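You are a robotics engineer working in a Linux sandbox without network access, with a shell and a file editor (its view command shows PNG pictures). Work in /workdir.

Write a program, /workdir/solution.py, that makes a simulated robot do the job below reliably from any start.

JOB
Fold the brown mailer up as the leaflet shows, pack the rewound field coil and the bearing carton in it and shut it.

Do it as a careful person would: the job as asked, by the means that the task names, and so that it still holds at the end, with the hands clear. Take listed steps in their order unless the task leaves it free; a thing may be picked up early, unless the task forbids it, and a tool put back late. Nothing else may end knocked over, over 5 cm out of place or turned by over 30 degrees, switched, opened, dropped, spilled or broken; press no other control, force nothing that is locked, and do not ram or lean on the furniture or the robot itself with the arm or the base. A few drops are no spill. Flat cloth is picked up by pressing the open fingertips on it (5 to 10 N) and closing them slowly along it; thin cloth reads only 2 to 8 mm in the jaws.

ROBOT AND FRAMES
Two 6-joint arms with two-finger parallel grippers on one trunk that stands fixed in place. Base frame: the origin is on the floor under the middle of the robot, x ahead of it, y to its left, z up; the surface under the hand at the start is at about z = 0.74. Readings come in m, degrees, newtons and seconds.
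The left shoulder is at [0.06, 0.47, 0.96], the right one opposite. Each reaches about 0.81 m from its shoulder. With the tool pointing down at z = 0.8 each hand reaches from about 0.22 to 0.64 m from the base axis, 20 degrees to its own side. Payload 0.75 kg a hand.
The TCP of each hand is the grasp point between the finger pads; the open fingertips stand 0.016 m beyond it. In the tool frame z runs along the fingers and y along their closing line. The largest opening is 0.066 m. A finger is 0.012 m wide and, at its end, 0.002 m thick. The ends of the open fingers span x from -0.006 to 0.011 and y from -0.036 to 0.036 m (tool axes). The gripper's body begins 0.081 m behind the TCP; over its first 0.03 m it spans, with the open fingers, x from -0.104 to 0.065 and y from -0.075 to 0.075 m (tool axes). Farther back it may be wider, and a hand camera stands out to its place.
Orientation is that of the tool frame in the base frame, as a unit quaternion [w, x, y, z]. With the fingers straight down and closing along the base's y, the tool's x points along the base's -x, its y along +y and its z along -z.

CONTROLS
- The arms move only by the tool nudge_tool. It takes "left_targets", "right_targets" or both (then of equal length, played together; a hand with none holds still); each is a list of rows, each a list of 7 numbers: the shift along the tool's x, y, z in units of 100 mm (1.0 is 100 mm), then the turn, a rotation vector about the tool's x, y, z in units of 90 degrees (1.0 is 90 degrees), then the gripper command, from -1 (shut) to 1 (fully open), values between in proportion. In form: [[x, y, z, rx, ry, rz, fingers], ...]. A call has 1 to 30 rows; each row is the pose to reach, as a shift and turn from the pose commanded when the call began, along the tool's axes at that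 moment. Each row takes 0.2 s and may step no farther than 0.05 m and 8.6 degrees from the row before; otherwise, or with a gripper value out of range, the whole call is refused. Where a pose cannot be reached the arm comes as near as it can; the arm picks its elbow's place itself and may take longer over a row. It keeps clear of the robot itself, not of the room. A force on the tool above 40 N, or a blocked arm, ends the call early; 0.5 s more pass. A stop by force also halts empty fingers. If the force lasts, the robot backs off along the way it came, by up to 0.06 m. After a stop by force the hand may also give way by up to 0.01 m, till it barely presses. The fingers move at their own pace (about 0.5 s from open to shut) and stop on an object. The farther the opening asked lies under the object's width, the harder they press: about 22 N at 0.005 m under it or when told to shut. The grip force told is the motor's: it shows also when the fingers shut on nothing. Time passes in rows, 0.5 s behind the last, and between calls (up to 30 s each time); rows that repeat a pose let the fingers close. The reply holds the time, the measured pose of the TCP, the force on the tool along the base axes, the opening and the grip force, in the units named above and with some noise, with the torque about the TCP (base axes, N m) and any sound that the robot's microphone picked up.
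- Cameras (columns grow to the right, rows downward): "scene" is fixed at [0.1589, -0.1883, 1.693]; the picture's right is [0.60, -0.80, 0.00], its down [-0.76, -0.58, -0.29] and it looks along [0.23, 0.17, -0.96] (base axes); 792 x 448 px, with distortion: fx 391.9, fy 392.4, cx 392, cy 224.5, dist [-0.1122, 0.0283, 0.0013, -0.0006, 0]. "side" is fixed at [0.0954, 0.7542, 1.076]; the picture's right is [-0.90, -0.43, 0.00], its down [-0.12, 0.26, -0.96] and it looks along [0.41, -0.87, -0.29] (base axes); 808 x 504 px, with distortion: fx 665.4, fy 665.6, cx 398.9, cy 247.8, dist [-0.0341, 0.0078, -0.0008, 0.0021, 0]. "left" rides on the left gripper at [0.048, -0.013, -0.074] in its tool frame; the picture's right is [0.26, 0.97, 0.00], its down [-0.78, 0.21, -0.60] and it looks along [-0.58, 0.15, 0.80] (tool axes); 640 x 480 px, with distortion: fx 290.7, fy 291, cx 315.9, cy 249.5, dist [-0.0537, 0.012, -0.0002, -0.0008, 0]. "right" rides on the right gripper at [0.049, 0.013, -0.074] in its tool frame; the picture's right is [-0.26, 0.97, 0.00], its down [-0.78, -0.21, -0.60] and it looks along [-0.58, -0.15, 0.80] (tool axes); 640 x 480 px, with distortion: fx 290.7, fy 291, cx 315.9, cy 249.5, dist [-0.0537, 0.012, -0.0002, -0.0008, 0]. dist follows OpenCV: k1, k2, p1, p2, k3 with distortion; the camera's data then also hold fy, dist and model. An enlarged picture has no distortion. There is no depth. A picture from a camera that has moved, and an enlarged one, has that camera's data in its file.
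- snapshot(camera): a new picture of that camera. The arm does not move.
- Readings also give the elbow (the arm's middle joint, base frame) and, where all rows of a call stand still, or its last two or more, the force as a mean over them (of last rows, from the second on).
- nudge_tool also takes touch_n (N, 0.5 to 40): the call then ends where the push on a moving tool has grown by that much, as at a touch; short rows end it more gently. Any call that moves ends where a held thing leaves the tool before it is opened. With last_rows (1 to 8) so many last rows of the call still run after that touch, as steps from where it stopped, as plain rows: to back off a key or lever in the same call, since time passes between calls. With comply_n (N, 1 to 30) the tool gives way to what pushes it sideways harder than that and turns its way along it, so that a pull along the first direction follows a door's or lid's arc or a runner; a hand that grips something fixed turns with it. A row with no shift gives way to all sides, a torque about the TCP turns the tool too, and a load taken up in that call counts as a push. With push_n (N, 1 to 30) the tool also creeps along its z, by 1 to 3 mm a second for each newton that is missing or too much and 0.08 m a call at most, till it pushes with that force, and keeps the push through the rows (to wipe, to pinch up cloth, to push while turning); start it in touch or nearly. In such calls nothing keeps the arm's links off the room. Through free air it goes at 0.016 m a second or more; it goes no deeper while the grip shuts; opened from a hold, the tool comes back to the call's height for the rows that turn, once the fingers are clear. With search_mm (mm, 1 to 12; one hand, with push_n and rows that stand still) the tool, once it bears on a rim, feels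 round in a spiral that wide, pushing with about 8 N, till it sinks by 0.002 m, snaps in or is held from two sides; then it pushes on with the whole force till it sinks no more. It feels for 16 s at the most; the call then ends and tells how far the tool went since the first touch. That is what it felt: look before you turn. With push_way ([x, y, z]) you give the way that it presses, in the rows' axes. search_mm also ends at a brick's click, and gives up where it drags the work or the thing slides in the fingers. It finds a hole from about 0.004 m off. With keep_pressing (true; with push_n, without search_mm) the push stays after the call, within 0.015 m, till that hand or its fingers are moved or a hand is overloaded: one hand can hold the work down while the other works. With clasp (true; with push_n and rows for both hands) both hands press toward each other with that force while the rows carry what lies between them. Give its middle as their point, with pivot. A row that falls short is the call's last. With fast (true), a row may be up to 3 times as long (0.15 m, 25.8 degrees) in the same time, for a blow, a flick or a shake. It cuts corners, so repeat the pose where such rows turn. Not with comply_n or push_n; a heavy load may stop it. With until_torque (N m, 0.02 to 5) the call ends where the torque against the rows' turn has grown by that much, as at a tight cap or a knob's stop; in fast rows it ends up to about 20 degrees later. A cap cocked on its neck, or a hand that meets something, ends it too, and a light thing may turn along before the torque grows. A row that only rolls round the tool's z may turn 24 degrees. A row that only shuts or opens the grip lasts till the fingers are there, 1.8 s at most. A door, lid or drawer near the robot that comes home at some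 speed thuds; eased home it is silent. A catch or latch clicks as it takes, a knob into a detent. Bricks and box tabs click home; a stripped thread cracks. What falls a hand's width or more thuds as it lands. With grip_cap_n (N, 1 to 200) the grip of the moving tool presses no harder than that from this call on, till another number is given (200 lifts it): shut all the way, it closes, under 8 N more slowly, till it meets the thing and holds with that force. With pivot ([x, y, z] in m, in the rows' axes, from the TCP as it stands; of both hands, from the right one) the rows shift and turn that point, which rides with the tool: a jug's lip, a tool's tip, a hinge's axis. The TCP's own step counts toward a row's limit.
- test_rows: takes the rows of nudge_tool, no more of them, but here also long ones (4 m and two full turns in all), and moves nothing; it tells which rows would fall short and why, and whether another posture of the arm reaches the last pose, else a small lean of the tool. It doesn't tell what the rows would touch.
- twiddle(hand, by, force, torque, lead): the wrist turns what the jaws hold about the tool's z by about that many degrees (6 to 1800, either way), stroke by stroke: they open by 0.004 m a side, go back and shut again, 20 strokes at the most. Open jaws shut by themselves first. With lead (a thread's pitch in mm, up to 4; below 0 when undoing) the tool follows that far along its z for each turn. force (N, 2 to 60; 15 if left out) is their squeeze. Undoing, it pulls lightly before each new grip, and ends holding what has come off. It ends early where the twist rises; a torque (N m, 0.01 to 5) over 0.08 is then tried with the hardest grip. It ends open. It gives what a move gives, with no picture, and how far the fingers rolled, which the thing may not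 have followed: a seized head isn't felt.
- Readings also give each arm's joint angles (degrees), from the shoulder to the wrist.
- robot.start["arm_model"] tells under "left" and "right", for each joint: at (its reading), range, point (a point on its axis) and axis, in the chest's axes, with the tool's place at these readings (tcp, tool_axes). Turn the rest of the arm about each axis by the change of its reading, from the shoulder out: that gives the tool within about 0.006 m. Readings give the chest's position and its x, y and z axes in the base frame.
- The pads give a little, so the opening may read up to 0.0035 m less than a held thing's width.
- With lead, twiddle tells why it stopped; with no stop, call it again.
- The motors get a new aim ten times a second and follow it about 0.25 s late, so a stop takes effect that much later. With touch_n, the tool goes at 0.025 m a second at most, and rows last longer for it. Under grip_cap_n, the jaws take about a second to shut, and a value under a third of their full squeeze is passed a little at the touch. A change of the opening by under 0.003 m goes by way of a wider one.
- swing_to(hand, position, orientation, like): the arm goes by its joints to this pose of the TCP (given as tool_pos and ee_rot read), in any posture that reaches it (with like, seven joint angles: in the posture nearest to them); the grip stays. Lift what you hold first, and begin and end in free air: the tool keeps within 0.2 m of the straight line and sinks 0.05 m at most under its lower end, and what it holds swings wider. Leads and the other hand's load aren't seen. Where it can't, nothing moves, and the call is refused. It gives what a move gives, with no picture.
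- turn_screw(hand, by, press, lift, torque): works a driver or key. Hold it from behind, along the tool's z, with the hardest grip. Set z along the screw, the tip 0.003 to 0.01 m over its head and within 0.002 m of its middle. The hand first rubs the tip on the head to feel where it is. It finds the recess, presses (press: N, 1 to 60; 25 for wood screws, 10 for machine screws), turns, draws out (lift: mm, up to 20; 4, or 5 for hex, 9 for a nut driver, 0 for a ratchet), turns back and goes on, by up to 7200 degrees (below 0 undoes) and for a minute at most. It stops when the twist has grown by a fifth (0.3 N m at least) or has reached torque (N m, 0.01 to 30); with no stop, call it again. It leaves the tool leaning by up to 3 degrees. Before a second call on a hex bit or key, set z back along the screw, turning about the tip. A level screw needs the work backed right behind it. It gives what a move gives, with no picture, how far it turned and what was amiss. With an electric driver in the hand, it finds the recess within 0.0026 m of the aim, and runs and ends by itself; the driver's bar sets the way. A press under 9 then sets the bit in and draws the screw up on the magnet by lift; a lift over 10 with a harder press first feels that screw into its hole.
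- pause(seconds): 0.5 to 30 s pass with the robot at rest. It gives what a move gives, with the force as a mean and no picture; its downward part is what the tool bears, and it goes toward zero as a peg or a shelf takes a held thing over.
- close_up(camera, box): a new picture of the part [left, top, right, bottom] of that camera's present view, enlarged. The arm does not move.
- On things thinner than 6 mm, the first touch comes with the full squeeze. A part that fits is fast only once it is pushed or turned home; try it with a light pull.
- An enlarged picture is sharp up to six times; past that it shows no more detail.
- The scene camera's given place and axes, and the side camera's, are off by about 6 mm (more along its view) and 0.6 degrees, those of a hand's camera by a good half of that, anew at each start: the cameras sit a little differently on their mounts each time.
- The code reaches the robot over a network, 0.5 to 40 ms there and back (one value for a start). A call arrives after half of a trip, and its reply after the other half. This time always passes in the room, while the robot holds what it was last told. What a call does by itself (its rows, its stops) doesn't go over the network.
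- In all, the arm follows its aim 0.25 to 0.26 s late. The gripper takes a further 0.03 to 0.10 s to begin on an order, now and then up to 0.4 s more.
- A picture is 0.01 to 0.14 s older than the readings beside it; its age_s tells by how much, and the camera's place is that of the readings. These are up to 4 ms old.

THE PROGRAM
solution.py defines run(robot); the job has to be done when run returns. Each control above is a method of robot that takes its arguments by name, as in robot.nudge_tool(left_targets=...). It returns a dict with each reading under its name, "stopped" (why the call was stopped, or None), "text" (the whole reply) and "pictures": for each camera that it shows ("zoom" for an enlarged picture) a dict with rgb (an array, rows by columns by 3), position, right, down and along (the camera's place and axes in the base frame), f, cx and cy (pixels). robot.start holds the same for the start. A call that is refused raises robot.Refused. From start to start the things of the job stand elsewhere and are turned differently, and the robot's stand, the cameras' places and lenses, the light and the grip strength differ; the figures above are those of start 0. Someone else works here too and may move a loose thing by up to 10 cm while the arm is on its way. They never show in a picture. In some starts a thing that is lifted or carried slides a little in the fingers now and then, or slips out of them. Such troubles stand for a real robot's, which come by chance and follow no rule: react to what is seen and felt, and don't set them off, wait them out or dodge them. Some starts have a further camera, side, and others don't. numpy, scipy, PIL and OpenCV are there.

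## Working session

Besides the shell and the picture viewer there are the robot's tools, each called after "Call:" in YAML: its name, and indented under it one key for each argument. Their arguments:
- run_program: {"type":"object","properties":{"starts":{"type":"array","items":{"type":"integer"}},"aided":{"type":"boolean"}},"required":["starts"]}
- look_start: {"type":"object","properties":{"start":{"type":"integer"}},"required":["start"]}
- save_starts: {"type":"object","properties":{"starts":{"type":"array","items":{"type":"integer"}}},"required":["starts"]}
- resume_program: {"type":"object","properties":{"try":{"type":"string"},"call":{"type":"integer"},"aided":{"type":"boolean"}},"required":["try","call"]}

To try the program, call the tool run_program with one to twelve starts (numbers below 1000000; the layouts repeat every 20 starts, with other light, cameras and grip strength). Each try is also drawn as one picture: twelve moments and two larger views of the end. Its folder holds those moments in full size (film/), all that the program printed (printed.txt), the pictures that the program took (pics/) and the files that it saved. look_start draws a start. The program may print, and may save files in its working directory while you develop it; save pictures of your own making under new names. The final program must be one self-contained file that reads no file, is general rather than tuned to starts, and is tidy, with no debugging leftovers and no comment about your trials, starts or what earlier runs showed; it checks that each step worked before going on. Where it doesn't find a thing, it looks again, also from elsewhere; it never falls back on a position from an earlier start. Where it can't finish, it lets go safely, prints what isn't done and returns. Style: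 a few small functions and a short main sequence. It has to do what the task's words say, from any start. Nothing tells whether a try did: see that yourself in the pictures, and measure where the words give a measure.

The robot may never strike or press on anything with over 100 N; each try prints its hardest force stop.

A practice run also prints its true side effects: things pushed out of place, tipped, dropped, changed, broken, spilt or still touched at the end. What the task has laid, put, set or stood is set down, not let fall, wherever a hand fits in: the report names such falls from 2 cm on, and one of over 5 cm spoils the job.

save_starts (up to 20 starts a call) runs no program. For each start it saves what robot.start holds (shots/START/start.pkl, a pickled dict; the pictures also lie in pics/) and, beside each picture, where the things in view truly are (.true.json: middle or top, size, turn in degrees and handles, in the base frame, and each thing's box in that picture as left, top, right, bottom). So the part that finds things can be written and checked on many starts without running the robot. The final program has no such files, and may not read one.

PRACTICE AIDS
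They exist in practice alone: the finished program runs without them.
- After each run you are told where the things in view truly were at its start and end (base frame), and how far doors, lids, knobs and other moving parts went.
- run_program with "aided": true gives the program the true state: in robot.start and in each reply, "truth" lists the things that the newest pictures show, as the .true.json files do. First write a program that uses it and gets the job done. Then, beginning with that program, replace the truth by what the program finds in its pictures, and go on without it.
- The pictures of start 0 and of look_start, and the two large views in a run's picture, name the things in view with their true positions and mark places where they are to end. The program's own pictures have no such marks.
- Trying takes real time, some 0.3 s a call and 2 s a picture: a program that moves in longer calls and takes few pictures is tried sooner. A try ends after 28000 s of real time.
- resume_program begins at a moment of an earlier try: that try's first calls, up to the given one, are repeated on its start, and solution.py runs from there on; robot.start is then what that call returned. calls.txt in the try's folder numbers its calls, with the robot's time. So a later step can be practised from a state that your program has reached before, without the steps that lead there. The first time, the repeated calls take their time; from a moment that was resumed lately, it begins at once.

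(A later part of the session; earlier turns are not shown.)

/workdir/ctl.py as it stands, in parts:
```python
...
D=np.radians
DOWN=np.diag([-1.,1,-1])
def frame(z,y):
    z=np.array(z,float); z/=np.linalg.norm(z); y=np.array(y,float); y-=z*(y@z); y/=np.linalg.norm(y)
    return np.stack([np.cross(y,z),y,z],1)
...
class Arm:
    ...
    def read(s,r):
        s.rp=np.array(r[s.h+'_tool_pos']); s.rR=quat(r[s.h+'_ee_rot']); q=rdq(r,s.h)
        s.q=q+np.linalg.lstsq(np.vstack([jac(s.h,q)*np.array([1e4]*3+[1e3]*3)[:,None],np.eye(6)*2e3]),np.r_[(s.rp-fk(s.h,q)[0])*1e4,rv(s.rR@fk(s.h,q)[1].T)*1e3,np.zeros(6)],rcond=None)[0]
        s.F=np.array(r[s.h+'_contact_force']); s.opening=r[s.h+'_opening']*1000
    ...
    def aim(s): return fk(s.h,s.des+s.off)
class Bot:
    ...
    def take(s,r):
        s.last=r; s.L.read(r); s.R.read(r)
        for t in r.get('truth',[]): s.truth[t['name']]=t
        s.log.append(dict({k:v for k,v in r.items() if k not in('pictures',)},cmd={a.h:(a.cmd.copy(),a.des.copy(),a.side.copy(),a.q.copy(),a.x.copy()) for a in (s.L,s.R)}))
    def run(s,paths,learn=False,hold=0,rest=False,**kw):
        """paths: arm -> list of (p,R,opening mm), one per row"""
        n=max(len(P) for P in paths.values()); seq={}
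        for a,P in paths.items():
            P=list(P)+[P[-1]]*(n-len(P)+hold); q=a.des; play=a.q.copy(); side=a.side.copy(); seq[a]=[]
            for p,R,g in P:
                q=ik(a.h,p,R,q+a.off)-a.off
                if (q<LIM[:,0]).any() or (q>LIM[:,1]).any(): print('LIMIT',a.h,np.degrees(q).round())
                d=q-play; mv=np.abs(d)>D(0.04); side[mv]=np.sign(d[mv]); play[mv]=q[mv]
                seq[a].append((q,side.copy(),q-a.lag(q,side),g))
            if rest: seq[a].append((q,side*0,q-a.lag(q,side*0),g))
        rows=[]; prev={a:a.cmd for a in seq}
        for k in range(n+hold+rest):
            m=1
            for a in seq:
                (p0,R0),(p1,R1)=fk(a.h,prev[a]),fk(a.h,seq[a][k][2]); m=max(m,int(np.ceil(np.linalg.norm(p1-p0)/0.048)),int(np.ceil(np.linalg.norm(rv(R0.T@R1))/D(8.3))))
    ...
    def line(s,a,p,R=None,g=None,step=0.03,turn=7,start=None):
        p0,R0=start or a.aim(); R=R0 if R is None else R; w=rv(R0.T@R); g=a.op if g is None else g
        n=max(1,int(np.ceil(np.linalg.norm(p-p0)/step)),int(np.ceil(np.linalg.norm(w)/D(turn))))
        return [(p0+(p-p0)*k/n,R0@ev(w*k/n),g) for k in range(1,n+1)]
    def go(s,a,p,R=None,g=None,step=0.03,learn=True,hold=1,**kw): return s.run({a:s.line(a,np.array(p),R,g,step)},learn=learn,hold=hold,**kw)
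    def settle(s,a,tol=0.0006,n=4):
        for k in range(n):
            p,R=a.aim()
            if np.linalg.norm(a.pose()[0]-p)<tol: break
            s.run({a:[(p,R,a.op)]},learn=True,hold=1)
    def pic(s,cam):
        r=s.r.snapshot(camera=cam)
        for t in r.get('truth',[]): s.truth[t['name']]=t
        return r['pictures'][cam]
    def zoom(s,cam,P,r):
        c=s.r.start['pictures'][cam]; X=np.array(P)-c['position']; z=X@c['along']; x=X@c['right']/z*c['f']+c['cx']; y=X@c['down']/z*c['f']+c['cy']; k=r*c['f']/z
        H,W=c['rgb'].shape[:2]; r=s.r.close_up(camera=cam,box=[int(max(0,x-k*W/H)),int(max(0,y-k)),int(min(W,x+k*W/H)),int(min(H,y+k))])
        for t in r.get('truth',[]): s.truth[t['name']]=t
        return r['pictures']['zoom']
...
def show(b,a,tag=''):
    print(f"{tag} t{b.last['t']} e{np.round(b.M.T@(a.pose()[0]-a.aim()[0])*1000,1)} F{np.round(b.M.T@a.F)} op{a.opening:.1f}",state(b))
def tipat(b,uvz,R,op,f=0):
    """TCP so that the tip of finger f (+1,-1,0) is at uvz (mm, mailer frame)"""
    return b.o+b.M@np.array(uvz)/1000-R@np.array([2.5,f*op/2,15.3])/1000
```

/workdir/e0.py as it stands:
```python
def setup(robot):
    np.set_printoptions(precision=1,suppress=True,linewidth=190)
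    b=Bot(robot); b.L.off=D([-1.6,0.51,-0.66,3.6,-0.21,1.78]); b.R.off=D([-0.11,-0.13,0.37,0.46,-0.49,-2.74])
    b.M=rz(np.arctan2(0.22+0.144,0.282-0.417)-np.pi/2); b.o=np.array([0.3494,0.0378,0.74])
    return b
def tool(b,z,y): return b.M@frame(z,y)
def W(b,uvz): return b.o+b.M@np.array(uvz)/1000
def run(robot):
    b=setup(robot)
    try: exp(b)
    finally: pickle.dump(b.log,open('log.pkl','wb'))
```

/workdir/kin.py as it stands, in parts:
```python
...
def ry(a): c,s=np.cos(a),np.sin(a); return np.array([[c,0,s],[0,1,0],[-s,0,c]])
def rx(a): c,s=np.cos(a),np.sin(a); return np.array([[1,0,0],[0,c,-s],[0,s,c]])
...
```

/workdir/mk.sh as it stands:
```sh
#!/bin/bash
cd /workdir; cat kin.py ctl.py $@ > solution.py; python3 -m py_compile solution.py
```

```bash
cd /workdir; python3 - <<'E'
s=open('ctl.py').read()
s=s.replace("print('LIMIT',a.h,np.degrees(q).round())","raise RuntimeError(f'LIMIT {a.h} {np.degrees(q).round()}')")
open('ctl.py','w').write(s)
E
cat > e1.py <<'E'
def exp(b):
    L,R=b.L,b.R
    b.run({L:b.line(L,np.array([0.3,0.38,1.0]),DOWN),R:b.line(R,np.array([0.3,-0.35,1.0]),DOWN,66)},learn=True,hold=1)
    b.pic('scene')
    for k in ([0.4,0.3,0.9],[0.33,0.2,0.95],[0.32,0.25,0.86]):
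        b.run({L:b.line(L,np.array(k),DOWN),R:b.line(R,np.array(k)*[1,-1,1],DOWN,66)},learn=True,hold=1)
    Rr=tool(b,[0,0.7,-1],[1,0,0])
    b.go(R,tipat(b,[0,-50,30],Rr,0),Rr,66); b.settle(R)
    b.go(R,tipat(b,[0,-50,8],Rr,0),step=0.01); b.settle(R)
    b.go(R,tipat(b,[0,-50,-7],Rr,0),learn=False,step=0.01,rest=True); show(b,R,'R')
    T=lambda t: b.M@ry(-D(t))@rx(-D(20))@frame([0,0,-1],[1,0,0]); g=60; Rl=b.M@ry(-D(20))@frame([0,0,-1],[1,0,0]); v=40
    T=lambda t: b.M@ry(-D(t))@frame([0,0,-1],[1,0,0])
    b.go(L,tipat(b,[-124,v,30],Rl,g,-1),Rl,g); show(b,L); b.settle(L)
    b.go(L,tipat(b,[-123,v,5],Rl,g,-1),step=0.01); b.settle(L); show(b,L,'L above')
    b.go(L,tipat(b,[-123,v,0],Rl,g,-1),step=0.003,learn=False); show(b,L,'L down')
    b.go(L,L.aim()[0],g=0,hold=4,learn=False,grip_cap_n=7); show(b,L,'shut'); print(b.last['left_grip_force'])
    g=L.opening
    for th in (15,30,45,60):
        r=63; Rl=T(20-th*0.9); b.go(L,tipat(b,[-56.5-r*np.cos(D(th)),v,1.5+r*np.sin(D(th))],Rl,g,-1),Rl,learn=False,step=0.005,hold=0); show(b,L,f'L {th}')
    b.zoom('side',W(b,[-50,0,50]),0.13)
    b.go(L,L.aim()[0],g=66,hold=2,learn=False); show(b,L,'open')
    b.go(L,L.aim()[0]+b.M@[0,0.02,0.06]); show(b,L,'off')
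    for k in range(2): b.take(b.r.pause(seconds=5)); show(b,L,'wait')
    b.zoom('side',W(b,[-50,0,50]),0.13)
E
./mk.sh e0.py e1.py
```

```text
(no output)
```

Call:
run_program:
  starts: [0]
  aided: true

```text
start 0: the program ran to its end; ended at 46 s after 30 calls; force stops 0; side effects: pk mailer is still touched; picture: runs/010_start0/film.png
truly, at the start (base frame, m): brown mailer middle [0.349, 0.038, 0.741], turned -70.0 degrees; rewound field coil middle [0.471, -0.202, 0.748], turned -18.0 degrees; brown mailer inside top [0.353, 0.039, 0.743], turned -70.0 degrees; bearing carton middle [0.356, -0.248, 0.748], turned -115.0 degrees; brown mailer right inner wall middle [0.417, -0.144, 0.741], turned to 0.0 degrees (shut 90.0, open 0.0); brown mailer right wall top middle [0.405, -0.112, 0.741], turned to 0.0 degrees (shut 90.0, open 0.0); brown mailer right front ear middle [0.308, -0.1, 0.741], turned to -0.0 degrees (shut 90.0, open 0.0); brown mailer right outer wall middle [0.393, -0.08, 0.741], turned to -0.0 degrees (shut 90.0, open 0.0); brown mailer left outer wall middle [0.306, 0.155, 0.741], turned to -0.0 degrees (shut 90.0, open 0.0); brown mailer left back ear middle [0.391, 0.176, 0.741], turned to 0.0 degrees (shut 90.0, open 0.0); brown mailer left wall top middle [0.294, 0.188, 0.741], turned to 0.0 degrees (shut 90.0, open 0.0); brown mailer back wall middle [0.432, 0.068, 0.741], turned to -0.0 degrees (shut 90.0, open 0.0); brown mailer left front ear middle [0.228, 0.115, 0.741], turned to -0.0 degrees (shut 90.0, open 0.0); brown mailer front wall middle [0.267, 0.007, 0.741], turned to 0.0 degrees (shut 90.0, open 0.0); brown mailer left inner wall middle [0.282, 0.22, 0.741], turned to 0.0 degrees (shut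 90.0, open 0.0); brown mailer right back ear middle [0.47, -0.04, 0.741], turned to 0.0 degrees (shut 90.0, open 0.0)
truly, at the end (base frame, m): brown mailer middle [0.352, 0.042, 0.741], turned -70.0 degrees; rewound field coil middle [0.471, -0.202, 0.748], turned -18.0 degrees; brown mailer inside top [0.356, 0.044, 0.743], turned -70.0 degrees; bearing carton middle [0.356, -0.248, 0.748], turned -115.0 degrees; brown mailer right outer wall middle [0.395, -0.075, 0.741], turned to 0.0 degrees (shut 90.0, open 0.0); brown mailer right wall top middle [0.407, -0.108, 0.742], turned to -0.0 degrees (shut 90.0, open 0.0); brown mailer right back ear middle [0.473, -0.036, 0.742], turned to 0.0 degrees (shut 90.0, open 0.0); brown mailer right front ear middle [0.31, -0.095, 0.742], turned to 0.0 degrees (shut 90.0, open 0.0); brown mailer back wall middle [0.435, 0.072, 0.742], turned to -0.0 degrees (shut 90.0, open 0.0); brown mailer front wall middle [0.27, 0.012, 0.742], turned to 0.1 degrees (shut 90.0, open 0.0); brown mailer left front ear middle [0.232, 0.121, 0.742], turned to -0.0 degrees (shut 90.0, open 0.0); brown mailer right inner wall middle [0.418, -0.14, 0.742], turned to -0.0 degrees (shut 90.0, open 0.0); brown mailer left outer wall middle [0.31, 0.16, 0.742], turned to 0.2 degrees (shut 90.0, open 0.0); brown mailer left wall top middle [0.298, 0.192, 0.742], turned to 0.0 degrees (shut 90.0, open 0.0); brown mailer right lid wing middle [0.553, 0.003, 0.741], turned to 0.0 degrees (shut 90.0, open 0.0); brown mailer lid middle [0.516, 0.102, 0.742], turned to -0.0 degrees (shut 90.0, open 0.0)
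truly, parts that move: brown mailer right inner wall turns from 90 (shut) to 0 (open) degrees: 0 at the start, 0 to 0 on the way, -0 at the end; brown mailer right wall top turns from 90 (shut) to 0 (open) degrees: 0 at the start, 0 to 0 on the way, -0 at the end; brown mailer right front ear turns from 90 (shut) to 0 (open) degrees: -0 at the start, -0 to -0 on the way, 0 at the end; brown mailer right outer wall turns from 90 (shut) to 0 (open) degrees: -0 at the start, -0 to -0 on the way, 0 at the end; brown mailer left outer wall turns from 90 (shut) to 0 (open) degrees: -0 at the start, -0 to 0.2 on the way, 0.2 at the end; brown mailer left back ear turns from 90 (shut) to 0 (open) degrees: 0 at the start, 0 to 0.2 on the way, 0.2 at the end; brown mailer left wall top turns from 90 (shut) to 0 (open) degrees: 0 at the start, 0 to 0 on the way, 0 at the end; brown mailer back wall turns from 90 (shut) to 0 (open) degrees: -0 at the start, -0 to -0 on the way, -0 at the end
R t21.1 e[ 3.8  1.8 13. ] F[-6. -4. 13.] op66.1 [0.352, 0.042, 0.741] y-70.0 t0 
STOP None [('left hand out of reach, approached as far as the arm can', "row 10 (row 10: the arm would meet the robot's body; short by 0.005 m and 2.0 degrees)")]
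 t23.7 e[0. 0. 0.] F[1. 8. 1.] op59.7 [0.352, 0.042, 0.741] y-70.0 t0 
STOP None [('left hand out of reach, approached as far as the arm can', "row 3 (row 3: the arm would meet the robot's body; short by 0.01 m and 0.0 degrees)")]
L above t24.8 e[0. 0. 0.] F[1. 8. 3.] op59.7 [0.352, 0.042, 0.741] y-70.0 t0 
STOP None [('left hand out of reach, approached as far as the arm can', "row 3 (row 3: the arm would meet the robot's body; short by 0.003 m and 0.0 degrees)")]
L down t26.0 e[0. 0. 0.] F[ 1. 10.  8.] op59.7 [0.352, 0.042, 0.741] y-70.0 t0 
STOP None [('left hand out of reach, approached as far as the arm can', "row 1 (row 1: the arm would meet the robot's body; short by 0.006 m and 1.0 degrees)")]
shut t26.9 e[0. 0. 0.] F[2. 8. 8.] op47.9 [0.352, 0.042, 0.741] y-70.0 t0 
0.1
L 15 t28.3 e[-3.7 -1.8 -6.3] F[-1.  1.  4.] op25.8 [0.352, 0.042, 0.741] y-70.0 t0 
L 30 t29.8 e[-2.3 -0.3 -8.9] F[-1.  1.  0.] op0.3 [0.352, 0.042, 0.741] y-70.0 t0 
L 45 t30.9 e[-2.1 -1.1 -5.1] F[-3.  9.  2.] op0.3 [0.352, 0.042, 0.741] y-70.0 t0 
L 60 t32.0 e[-2.8 -1.3 -5.1] F[-4. 10.  2.] op0.3 [0.352, 0.042, 0.741] y-70.0 t0 
open t33.2 e[-2.9 -1.9 -3.9] F[-2.  3. -2.] op66.1 [0.352, 0.042, 0.741] y-70.0 t0 
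off t34.5 e[ -3.4   0.7 -10.5] F[ 3. -9. -5.] op66.1 [0.352, 0.042, 0.741] y-70.0 t0 
wait t40.0 e[-3.5  1.2 -9.5] F[ 3. -9. -5.] op66.1 [0.352, 0.042, 0.741] y-70.0 t0 
wait t45.6 e[-3.3  1.5 -8.7] F[ 2. -7. -4.] op66.1 [0.352, 0.042, 0.741] y-70.0 t0
```

```bash
cd /workdir; ls; echo ----; cat kin.py; echo ----; cat ctl.py
```

```text
__pycache__
ctl.py
e0.py
e1.py
jl.py
kin.py
last.sh
lib0.py
mk.sh
mont.py
pics
runs
shots
solution.py
start0
tmp
vis0.py
----
import numpy as np
def rz(a): c,s=np.cos(a),np.sin(a); return np.array([[c,-s,0],[s,c,0],[0,0,1]])
def ry(a): c,s=np.cos(a),np.sin(a); return np.array([[c,0,s],[0,1,0],[-s,0,c]])
def rx(a): c,s=np.cos(a),np.sin(a); return np.array([[1,0,0],[0,c,-s],[0,s,c]])
SH={'left':np.array([0.06,0.47,0.96]),'right':np.array([0.06,-0.47,0.96])}
SG={'left':np.array([-1,1,1,-1,1,-1]),'right':np.ones(6)}
UP=np.array([0.05955,0,0.3]); FORE=0.3; HAND=0.1998
def rdq(r,h): return np.radians(np.delete(r[h+'_joint angles'],2))*SG[h]
def chain(h,q):
    R0=rz(q[0]); R1=R0@ry(q[1]); e=SH[h]+R1@UP; R2=R1@ry(q[2]); w=e+R2[:,2]*FORE
    R3=R2@rz(q[3]); R4=R3@ry(q[4]); R=R4@rz(q[5])
    return w+R[:,2]*HAND,R,np.array([SH[h],SH[h],e,w,w,w]),np.array([R0[:,2],R0[:,1],R0[:,1],R2[:,2],R3[:,1],R[:,2]])
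def fk(h,q): return chain(h,q)[:2]
def jac(h,q):
    p,R,o,a=chain(h,q); return np.vstack([np.cross(a,p-o).T,a.T])
def ik(h,p,R,near=None):
    w=p-R[:,2]*HAND-SH[h]; q0=np.arctan2(w[1],w[0]); r=np.hypot(w[0],w[1]); d=np.hypot(r,w[2]); L=np.linalg.norm(UP); o=np.arctan2(UP[0],UP[2])
    c=np.clip((d*d-L*L-FORE**2)/(2*L*FORE),-1,1); e=np.arccos(c)
    q1=np.arctan2(r,w[2])-np.arctan2(FORE*np.sin(e),L+FORE*c)-o; q2=e+o
    W=(rz(q0)@ry(q1+q2)).T@R
    q4=np.arccos(np.clip(W[2,2],-1,1)); q3=np.arctan2(W[1,2],W[0,2]); q5=np.arctan2(W[2,1],-W[2,0])
    a=np.array([q0,q1,q2,q3,q4,q5]); b=np.array([q0,q1,q2,q3+np.pi,-q4,q5+np.pi])
    if near is None: near=np.array([q0,q1,q2,0,1,0])
    C=[near+(x-near+np.pi)%(2*np.pi)-np.pi for x in (a,b)]
    return min(C,key=lambda x:np.abs(x-near).sum())
----
import pickle
from scipy.spatial.transform import Rotation as Rot
def quat(q): return Rot.from_quat([q[1],q[2],q[3],q[0]]).as_matrix()
def rv(R): return Rot.from_matrix(R).as_rotvec()
def ev(w): return Rot.from_rotvec(w).as_matrix()
D=np.radians
DOWN=np.diag([-1.,1,-1])
def frame(z,y):
    z=np.array(z,float); z/=np.linalg.norm(z); y=np.array(y,float); y-=z*(y@z); y/=np.linalg.norm(y)
    return np.stack([np.cross(y,z),y,z],1)
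LIM=D(np.array([[-175,175],[-104,70],[2,178],[-175,175],[-105,126],[-175,175]]))
def skew(v): return np.array([[0,-v[2],v[1]],[v[2],0,-v[0]],[-v[1],v[0],0]])
MID=np.array([0.35,0,0.85])
class Arm:
    """x: error of the commanded pose (6), dead band (6), constant lag (6), sag by weight (3), band by weight (2)"""
    def __init__(s,h,r):
        s.h=h; s.off=np.zeros(6); s.op=66.; s.side=np.zeros(6)
        s.x=np.r_[np.zeros(6),D([.15,.7,.45,.25,.2,.2]),np.zeros(11)]
        s.P=np.diag(np.r_[np.zeros(6),D([.06,.2,.15,.1,.1,.1]),D([.05,.2,.15,.05,.1,.05]),D([.5,.3,.2]),D([.2,.2])]**2)
        s.read(r); s.sync()
    def read(s,r):
        s.rp=np.array(r[s.h+'_tool_pos']); s.rR=quat(r[s.h+'_ee_rot']); q=rdq(r,s.h)
        s.q=q+np.linalg.lstsq(np.vstack([jac(s.h,q)*np.array([1e4]*3+[1e3]*3)[:,None],np.eye(6)*2e3]),np.r_[(s.rp-fk(s.h,q)[0])*1e4,rv(s.rR@fk(s.h,q)[1].T)*1e3,np.zeros(6)],rcond=None)[0]
        s.F=np.array(r[s.h+'_contact_force']); s.opening=r[s.h+'_opening']*1000
    def sync(s):
        s.cp=fk(s.h,s.q); s.cmd=s.q.copy(); s.des=s.q.copy(); s.P[:6]=0; s.P[:,:6]=0; s.P[:6,:6]=np.diag([0.004]*3+[0.01]*3)**2
    def basis(s,q,side):
        p,R,o,a=chain(s.h,q); g=np.cross(a,p-0.12*R[:,2]-o)[:,2]*-1; G=np.zeros((6,5))
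        G[1,0]=g[1]/0.5; G[2,1]=g[2]/0.3; G[4,2]=g[4]/0.08; G[1,3]=-side[1]*(abs(g[1])/0.5-1); G[2,4]=-side[2]*(abs(g[2])/0.3-1)
        return np.hstack([-np.diag(side),np.eye(6),G])
    def lag(s,q,side): return s.basis(q,side)@s.x[6:]
    def learn(s,start):
        mv=((np.abs(s.q-start)>D(0.1))|((s.des-s.q)*s.side>0))&(s.side!=0)
        p,R=fk(s.h,s.q); J=jac(s.h,s.q); E=np.block([[np.eye(3),-skew(p-MID)],[np.zeros((3,3)),np.eye(3)]])
        H=np.hstack([E,J@s.basis(s.q,s.side)]); y=np.r_[p-s.cp[0],rv(R@s.cp[1].T)]-H@s.x
        N=J@np.diag((D([.05,.12,.1,.12,.1,.12])*np.where(mv,1,8))**2)@J.T+np.diag([2e-4]*3+[1e-3]*3)**2
        s.P[6:,6:]+=np.diag(D([.005]*6+[.01,.03,.03,.02,.02,.02]+[0]*5)**2)
        K=s.P@H.T@np.linalg.inv(H@s.P@H.T+N); s.x+=K@y; s.P-=K@H@s.P
        d=E@s.x[:6]; s.cp=(s.cp[0]+d[:3],ev(d[3:])@s.cp[1]); s.x[:6]=0; s.cmd=ik(s.h,*s.cp,s.cmd)
    def pose(s): return fk(s.h,s.q+s.off)
    def aim(s): return fk(s.h,s.des+s.off)
class Bot:
    def __init__(s,robot):
        s.r=robot; s.last=robot.start; s.L=Arm('left',s.last); s.R=Arm('right',s.last); s.log=[]; s.truth={}; s.take(s.last)
    def take(s,r):
        s.last=r; s.L.read(r); s.R.read(r)
        for t in r.get('truth',[]): s.truth[t['name']]=t
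        s.log.append(dict({k:v for k,v in r.items() if k not in('pictures',)},cmd={a.h:(a.cmd.copy(),a.des.copy(),a.side.copy(),a.q.copy(),a.x.copy()) for a in (s.L,s.R)}))
    def run(s,paths,learn=False,hold=0,rest=False,**kw):
        """paths: arm -> list of (p,R,opening mm), one per row"""
        n=max(len(P) for P in paths.values()); seq={}
        for a,P in paths.items():
            P=list(P)+[P[-1]]*(n-len(P)+hold); q=a.des; play=a.q.copy(); side=a.side.copy(); seq[a]=[]
            for p,R,g in P:
                q=ik(a.h,p,R,q+a.off)-a.off
                if (q<LIM[:,0]).any() or (q>LIM[:,1]).any(): raise RuntimeError(f'LIMIT {a.h} {np.degrees(q).round()}')
                d=q-play; mv=np.abs(d)>D(0.04); side[mv]=np.sign(d[mv]); play[mv]=q[mv]
                seq[a].append((q,side.copy(),q-a.lag(q,side),g))
            if rest: seq[a].append((q,side*0,q-a.lag(q,side*0),g))
        rows=[]; prev={a:a.cmd for a in seq}
        for k in range(n+hold+rest):
            m=1
            for a in seq:
                (p0,R0),(p1,R1)=fk(a.h,prev[a]),fk(a.h,seq[a][k][2]); m=max(m,int(np.ceil(np.linalg.norm(p1-p0)/0.048)),int(np.ceil(np.linalg.norm(rv(R0.T@R1))/D(8.3))))
            for j in range(1,m+1): rows.append({a:(*seq[a][k][:2],prev[a]+(seq[a][k][2]-prev[a])*j/m,seq[a][k][3]) for a in seq})
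            prev={a:seq[a][k][2] for a in seq}
        start={a:a.q.copy() for a in seq}
        for i in range(0,len(rows),30):
            arg={}
            for a in seq:
                p0,R0=a.cp; T=[]
                for row in rows[i:i+30]:
                    a.des,a.side,a.cmd,a.op=row[a]; p,R=a.cp=fk(a.h,a.cmd); T.append([*map(float,R0.T@(p-p0)*10),*map(float,rv(R0.T@R)/(np.pi/2)),float(np.clip(a.op/33-1,-1,1))])
                arg[a.h+'_targets']=T
            s.take(s.r.nudge_tool(**arg,**kw))
            odd=[k for k in s.last if 'hand' in k]
            if s.last['stopped'] or odd:
                print('STOP',s.last['stopped'],[(k,s.last[k]) for k in odd])
                for a in seq: a.sync()
                return False
        if learn:
            for a in seq: a.learn(start[a])
        return True
    def line(s,a,p,R=None,g=None,step=0.03,turn=7,start=None):
        p0,R0=start or a.aim(); R=R0 if R is None else R; w=rv(R0.T@R); g=a.op if g is None else g
        n=max(1,int(np.ceil(np.linalg.norm(p-p0)/step)),int(np.ceil(np.linalg.norm(w)/D(turn))))
        return [(p0+(p-p0)*k/n,R0@ev(w*k/n),g) for k in range(1,n+1)]
    def go(s,a,p,R=None,g=None,step=0.03,learn=True,hold=1,**kw): return s.run({a:s.line(a,np.array(p),R,g,step)},learn=learn,hold=hold,**kw)
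    def settle(s,a,tol=0.0006,n=4):
        for k in range(n):
            p,R=a.aim()
            if np.linalg.norm(a.pose()[0]-p)<tol: break
            s.run({a:[(p,R,a.op)]},learn=True,hold=1)
    def pic(s,cam):
        r=s.r.snapshot(camera=cam)
        for t in r.get('truth',[]): s.truth[t['name']]=t
        return r['pictures'][cam]
    def zoom(s,cam,P,r):
        c=s.r.start['pictures'][cam]; X=np.array(P)-c['position']; z=X@c['along']; x=X@c['right']/z*c['f']+c['cx']; y=X@c['down']/z*c['f']+c['cy']; k=r*c['f']/z
        H,W=c['rgb'].shape[:2]; r=s.r.close_up(camera=cam,box=[int(max(0,x-k*W/H)),int(max(0,y-k)),int(min(W,x+k*W/H)),int(min(H,y+k))])
        for t in r.get('truth',[]): s.truth[t['name']]=t
        return r['pictures']['zoom']
SHORT={'front wall':'F','back wall':'B','left front ear':'lfe','right front ear':'rfe','left back ear':'lbe','right back ear':'rbe','left outer wall':'lo','left wall top':'lt','left inner wall':'li','right outer wall':'ro','right wall top':'rt','right inner wall':'ri','lid':'lid','left lid wing':'lw','right lid wing':'rw','tuck flap':'tk'}
def state(b):
    T={t['name']:t for t in b.last.get('truth',[])}; m=T.get('brown mailer',{})
    return f"{m.get('centre')} y{m.get('yaw')} t{m.get('tilt')} "+' '.join(f"{v}={T['brown mailer '+k]['now']:.0f}" for k,v in SHORT.items() if 'brown mailer '+k in T and abs(T['brown mailer '+k]['now'])>0.5)
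def show(b,a,tag=''):
    print(f"{tag} t{b.last['t']} e{np.round(b.M.T@(a.pose()[0]-a.aim()[0])*1000,1)} F{np.round(b.M.T@a.F)} op{a.opening:.1f}",state(b))
def tipat(b,uvz,R,op,f=0):
    """TCP so that the tip of finger f (+1,-1,0) is at uvz (mm, mailer frame)"""
    return b.o+b.M@np.array(uvz)/1000-R@np.array([2.5,f*op/2,15.3])/1000
```

```bash
cd /workdir; cat e0.py; echo -----; cat e1.py; echo ----; cat vis0.py; echo ---; cat mk.sh last.sh mont.py; ls runs
```

```text
def setup(robot):
    np.set_printoptions(precision=1,suppress=True,linewidth=190)
    b=Bot(robot); b.L.off=D([-1.6,0.51,-0.66,3.6,-0.21,1.78]); b.R.off=D([-0.11,-0.13,0.37,0.46,-0.49,-2.74])
    b.M=rz(np.arctan2(0.22+0.144,0.282-0.417)-np.pi/2); b.o=np.array([0.3494,0.0378,0.74])
    return b
def tool(b,z,y): return b.M@frame(z,y)
def W(b,uvz): return b.o+b.M@np.array(uvz)/1000
def run(robot):
    b=setup(robot)
    try: exp(b)
    finally: pickle.dump(b.log,open('log.pkl','wb'))
-----
def exp(b):
    L,R=b.L,b.R
    b.run({L:b.line(L,np.array([0.3,0.38,1.0]),DOWN),R:b.line(R,np.array([0.3,-0.35,1.0]),DOWN,66)},learn=True,hold=1)
    b.pic('scene')
    for k in ([0.4,0.3,0.9],[0.33,0.2,0.95],[0.32,0.25,0.86]):
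        b.run({L:b.line(L,np.array(k),DOWN),R:b.line(R,np.array(k)*[1,-1,1],DOWN,66)},learn=True,hold=1)
    Rr=tool(b,[0,0.7,-1],[1,0,0])
    b.go(R,tipat(b,[0,-50,30],Rr,0),Rr,66); b.settle(R)
    b.go(R,tipat(b,[0,-50,8],Rr,0),step=0.01); b.settle(R)
    b.go(R,tipat(b,[0,-50,-7],Rr,0),learn=False,step=0.01,rest=True); show(b,R,'R')
    T=lambda t: b.M@ry(-D(t))@rx(-D(20))@frame([0,0,-1],[1,0,0]); g=60; Rl=b.M@ry(-D(20))@frame([0,0,-1],[1,0,0]); v=40
    T=lambda t: b.M@ry(-D(t))@frame([0,0,-1],[1,0,0])
    b.go(L,tipat(b,[-124,v,30],Rl,g,-1),Rl,g); show(b,L); b.settle(L)
    b.go(L,tipat(b,[-123,v,5],Rl,g,-1),step=0.01); b.settle(L); show(b,L,'L above')
    b.go(L,tipat(b,[-123,v,0],Rl,g,-1),step=0.003,learn=False); show(b,L,'L down')
    b.go(L,L.aim()[0],g=0,hold=4,learn=False,grip_cap_n=7); show(b,L,'shut'); print(b.last['left_grip_force'])
    g=L.opening
    for th in (15,30,45,60):
        r=63; Rl=T(20-th*0.9); b.go(L,tipat(b,[-56.5-r*np.cos(D(th)),v,1.5+r*np.sin(D(th))],Rl,g,-1),Rl,learn=False,step=0.005,hold=0); show(b,L,f'L {th}')
    b.zoom('side',W(b,[-50,0,50]),0.13)
    b.go(L,L.aim()[0],g=66,hold=2,learn=False); show(b,L,'open')
    b.go(L,L.aim()[0]+b.M@[0,0.02,0.06]); show(b,L,'off')
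    for k in range(2): b.take(b.r.pause(seconds=5)); show(b,L,'wait')
    b.zoom('side',W(b,[-50,0,50]),0.13)
----
import numpy as np, cv2
from scipy.spatial.transform import Rotation as Rot
from scipy.ndimage import map_coordinates
HALF=[(286.5,0),(286.5,57),(284.9,65),(280.4,71.5),(274,76),(266,77.5),(229,77.5),(229,82.7),(222.5,82.7),(203.5,136),(169,136),(153,125),(138,112),(128.5,99.5),(124.5,90),(123,82.7),(119.6,82.7),(119.6,90.5),(118,90.5),(116,116.7),(101,142),(63.5,142),(59.6,139),(59.6,92),(58,96),(58,157),(54,157),(54,163),(51,224.2),(40,224.2),(39,226.5),(19,226.5),(18,224.2),(0,224.2)]
FRONT=[(-u,v) for u,v in HALF[17:-1]][::-1]+[(-119.6,11),(-114,9.6),(-110,5.6),(-108.6,0)]
def outline():
    h=HALF+FRONT; P=np.array(h+[(u,-v) for u,v in h[::-1][1:-1]],float)
    L=[P]
    for a in (1,-1):
        for b in (1,-1):
            s=np.array([(17.8,84.4),(17.8,89),(41.7,89),(41.7,84.4)])*[a,b]
            L.append(s if a*b>0 else s[::-1])
    pts=[];nor=[]
    for P in L:
        for a,b in zip(P,np.roll(P,-1,0)):
            d=np.linalg.norm(b-a)
            if d<6: continue
            n=max(1,int((d-3)/4)); t=(b-a)/d
            for k in range(n): pts.append(a+t*(1.5+(d-3)*(k+.5)/n)); nor.append([t[1],-t[0]])
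    return np.c_[pts,np.full(len(pts),3.)]/1000,np.c_[nor,np.zeros(len(pts))]
def project(c,X):
    x=X[...,0]/X[...,2]; y=X[...,1]/X[...,2]
    if 'dist' in c:
        k1,k2,p1,p2,k3=c['dist']; r=np.minimum(x*x+y*y,3); f=1+k1*r+k2*r*r+k3*r**3
        x,y=x*f+2*p1*x*y+p2*(r+2*x*x),y*f+p1*(r+2*y*y)+2*p2*x*y
    return np.stack([x*c['f']+c['cx'],y*c.get('fy',c['f'])+c['cy']],-1)
def cam(c): 
    R=np.stack([c['right'],c['down'],c['along']],1); u,_,v=np.linalg.svd(R); return np.array(c['position']),u@v
def feat(c):
    im=c['rgb'].astype('f4'); s=im.sum(2)
    dark=cv2.dilate(cv2.morphologyEx((s<0.45*np.percentile(s,80)).astype('u1'),cv2.MORPH_OPEN,np.ones((5,5))),np.ones((7,7)))
    f=(im[...,0]-im[...,1])/(cv2.GaussianBlur(cv2.dilate(s,np.ones((5,5))),(0,0),3)+20)
    return cv2.GaussianBlur(f,(0,0),0.7),dark
def fit(c,R,t,draw=None):
    """R,t: blank in camera frame"""
    f,dark=feat(c); P,N=outline(); H,W=f.shape
    R0,t0=R.copy(),t.copy()
    for rng,wid in ((30,6),(30,6),(20,4),(12,3),(8,2),(5,1),(3,1),(3,1),(2.5,1)):
        X=P@R.T+t; ok=X[:,2]>0.03; x=project(c,X); tn=project(c,(P+np.cross([0,0,1],N)*1e-3)@R.T+t)-x
        n=np.stack([tn[:,1],-tn[:,0]],1); n/=np.linalg.norm(n,axis=1)[:,None]; n*=np.sign(((project(c,(P+N*1e-3)@R.T+t)-x)*n).sum(1))[:,None]
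        ok&=(x[:,0]>3)&(x[:,0]<W-4)&(x[:,1]>3)&(x[:,1]<H-4)
        d=np.arange(-rng,rng+.1,.5); S=x[:,None]+n[:,None]*d[None,:,None]
        smp=lambda im,S,o=1: map_coordinates(im,[S[...,1],S[...,0]],order=o,mode='nearest')
        g=cv2.GaussianBlur(f,(0,0),wid/2) if wid>1 else f
        G=smp(g,S-n[:,None]*wid)-smp(g,S+n[:,None]*wid); D=(smp(dark,S+n[:,None]*wid,0)>0)|(smp(dark,S,0)>0); G[D]=0
        k=np.argmax(G*np.exp(-0.5*(d/rng)**2),1); i=np.arange(len(k)); m=G[i,k]; ok&=(m>0.012)&(k>0)&(k<len(d)-1)
        k=np.clip(k,1,len(d)-2); a,b=G[i,k-1],G[i,k+1]; ok&=(a>0)&(b>0)&(smp(dark,x,0)==0); off=d[k]+.5*np.clip(.5*(a-b)/(a+b-2*m-1e-9),-1,1)
        tg=x+n*off[:,None]
        for it in range(6):
            X=P[ok]@R.T+t; x0=project(c,X); e=((tg[ok]-x0)*n[ok]).sum(1)
            J=np.stack([((project(c,X+dd*1e-5)-x0)*n[ok]).sum(1)/1e-5 for dd in [np.cross(v,X) for v in np.eye(3)]+list(np.eye(3))],1)
            w=1/(1+(e/(rng/6))**2)**2; pr=np.diag([1/0.07**2]*3+[1/0.008**2]*3)*(rng/3)**2
            cur=np.r_[Rot.from_matrix(R@R0.T).as_rotvec(),t-R@R0.T@t0]
            A=J.T@(J*w[:,None]); s=np.linalg.solve(A+pr,J.T@(w*e)-pr@cur); dR=Rot.from_rotvec(s[:3]).as_matrix(); R=dR@R; t=dR@t+s[3:]
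    if draw:
        im=cv2.resize(c['rgb'][...,::-1],None,fx=2,fy=2)
        for p,o in zip(project(c,P@R.T+t),ok):
            if abs(p).max()<1e4: cv2.circle(im,(int(p[0]*2+1),int(p[1]*2+1)),2,(0,255,0) if o else (0,0,255),-1)
        cv2.imwrite(draw,im)
    return R,t,(np.abs(e)<1).sum(),np.median(np.abs(e)),np.linalg.inv(A+pr)*0.25,(P[ok],N[ok],e,X[:,2])
---
#!/bin/bash
cd /workdir; cat kin.py ctl.py $@ > solution.py; python3 -m py_compile solution.py
#!/bin/bash
cd /workdir; ls -d runs/* | sort -V | tail -${1:-1}
import sys,cv2,numpy as np
def mont(files,out,cols=2,w=800,crop=None,label=True):
    ims=[]
    for f in files:
        im=cv2.imread(f) if isinstance(f,str) else f
        if crop: im=im[crop[1]:crop[3],crop[0]:crop[2]]
        im=cv2.resize(im,(w,int(im.shape[0]*w/im.shape[1])),interpolation=cv2.INTER_AREA if w<im.shape[1] else cv2.INTER_CUBIC)
        if label and isinstance(f,str): cv2.putText(im,f.split('/')[-1][:-4],(4,16),0,0.55,(0,255,255),1,cv2.LINE_AA)
        ims.append(im)
    h=max(i.shape[0] for i in ims)
    ims=[np.pad(i,((0,h-i.shape[0]),(0,0),(0,0))) for i in ims]
    while len(ims)%cols: ims.append(ims[0]*0)
    cv2.imwrite(out,np.vstack([np.hstack(ims[k:k+cols]) for k in range(0,len(ims),cols)]))
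if __name__=='__main__':
    mont(sys.argv[3:],'tmp/a.png',int(sys.argv[1]),int(sys.argv[2]))
002_start0
003_start0
004_start0
005_start0
006_start0
007_start0
008_start0
009_start0
010_start0
```

View /workdir/start0/pics/000_scene.png

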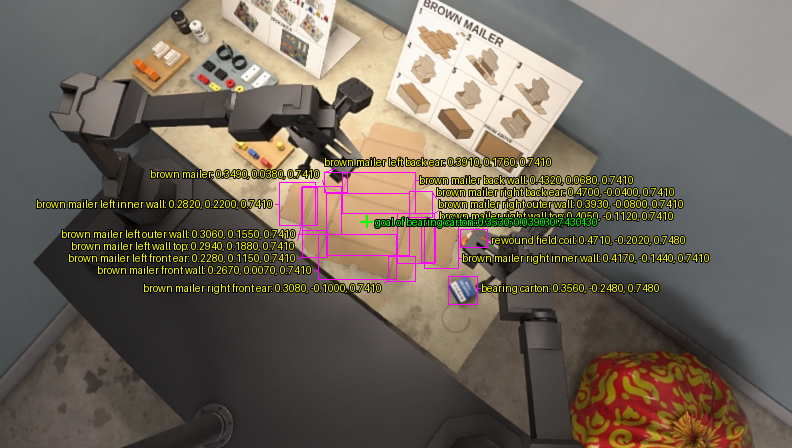

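View /workdir/start0/pics/000_side.png

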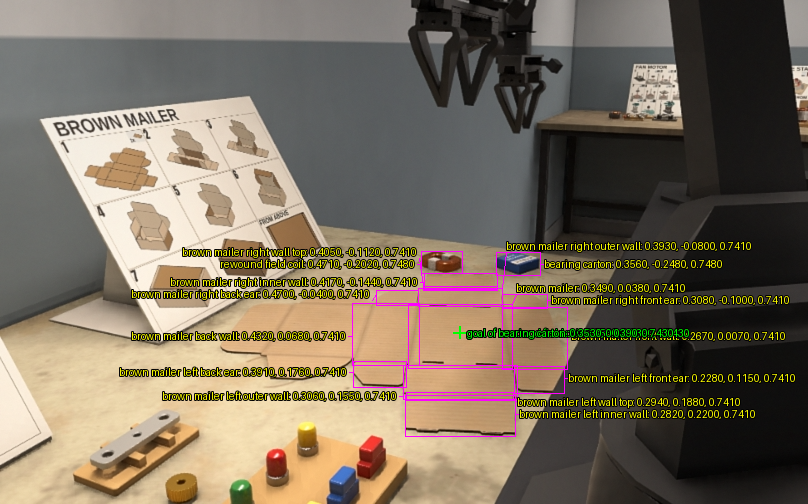

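```bash
cd /workdir; ls runs/002_start0/pics runs/003_start0/pics tmp | head -100; cat runs/010_start0/printed.txt | head -50
```

```text
runs/002_start0/pics:
000_left.json
000_left.png
000_right.json
000_right.png
000_scene.json
000_scene.png
000_side.json
000_side.png
001_zoom.json
001_zoom.png
002_zoom.json
002_zoom.png
003_zoom.json
003_zoom.png
004_zoom.json
004_zoom.png
005_zoom.json
005_zoom.png
006_zoom.json
006_zoom.png

runs/003_start0/pics:
000_left.json
000_left.png
000_right.json
000_right.png
000_scene.json
000_scene.png
000_side.json
000_side.png
002_zoom.json
002_zoom.png
003_zoom.json
003_zoom.png
004_zoom.json
004_zoom.png
005_zoom.json
005_zoom.png
006_zoom.json
006_zoom.png
008_side.json
008_side.png
011_side.json
011_side.png
013_side.json
013_side.png
015_side.json
015_side.png
018_side.json
018_side.png
019_left.json
019_left.png

tmp:
a.png
b.png
cal.py
cal2.py
db.py
fing.py
fit0.png
fit1.png
fit10.png
fit11.png
fit12.png
fit13.png
fit14.png
fit15.png
fit16.png
fit17.png
fit18.png
fit19.png
fit2.png
fit20.png
fit21.png
fit22.png
fit23.png
fit24.png
fit25.png
fit26.png
fit27.png
fit28.png
fit29.png
fit3.png
fit30.png
fit31.png
fit32.png
fit33.png
fit34.png
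fit35.png
fit36.png
fit37.png
fit38.png
fit39.png
fit4.png
fit40.png
fit41.png
fit42.png
fit43.png
R t21.1 e[ 3.8  1.8 13. ] F[-6. -4. 13.] op66.1 [0.352, 0.042, 0.741] y-70.0 t0 
STOP None [('left hand out of reach, approached as far as the arm can', "row 10 (row 10: the arm would meet the robot's body; short by 0.005 m and 2.0 degrees)")]
 t23.7 e[0. 0. 0.] F[1. 8. 1.] op59.7 [0.352, 0.042, 0.741] y-70.0 t0 
STOP None [('left hand out of reach, approached as far as the arm can', "row 3 (row 3: the arm would meet the robot's body; short by 0.01 m and 0.0 degrees)")]
L above t24.8 e[0. 0. 0.] F[1. 8. 3.] op59.7 [0.352, 0.042, 0.741] y-70.0 t0 
STOP None [('left hand out of reach, approached as far as the arm can', "row 3 (row 3: the arm would meet the robot's body; short by 0.003 m and 0.0 degrees)")]
L down t26.0 e[0. 0. 0.] F[ 1. 10.  8.] op59.7 [0.352, 0.042, 0.741] y-70.0 t0 
STOP None [('left hand out of reach, approached as far as the arm can', "row 1 (row 1: the arm would meet the robot's body; short by 0.006 m and 1.0 degrees)")]
shut t26.9 e[0. 0. 0.] F[2. 8. 8.] op47.9 [0.352, 0.042, 0.741] y-70.0 t0 
0.1
L 15 t28.3 e[-3.7 -1.8 -6.3] F[-1.  1.  4.] op25.8 [0.352, 0.042, 0.741] y-70.0 t0 
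L 30 t29.8 e[-2.3 -0.3 -8.9] F[-1.  1.  0.] op0.3 [0.352, 0.042, 0.741] y-70.0 t0 
L 45 t30.9 e[-2.1 -1.1 -5.1] F[-3.  9.  2.] op0.3 [0.352, 0.042, 0.741] y-70.0 t0 
L 60 t32.0 e[-2.8 -1.3 -5.1] F[-4. 10.  2.] op0.3 [0.352, 0.042, 0.741] y-70.0 t0 
open t33.2 e[-2.9 -1.9 -3.9] F[-2.  3. -2.] op66.1 [0.352, 0.042, 0.741] y-70.0 t0 
off t34.5 e[ -3.4   0.7 -10.5] F[ 3. -9. -5.] op66.1 [0.352, 0.042, 0.741] y-70.0 t0 
wait t40.0 e[-3.5  1.2 -9.5] F[ 3. -9. -5.] op66.1 [0.352, 0.042, 0.741] y-70.0 t0 
wait t45.6 e[-3.3  1.5 -8.7] F[ 2. -7. -4.] op66.1 [0.352, 0.042, 0.741] y-70.0 t0 
```

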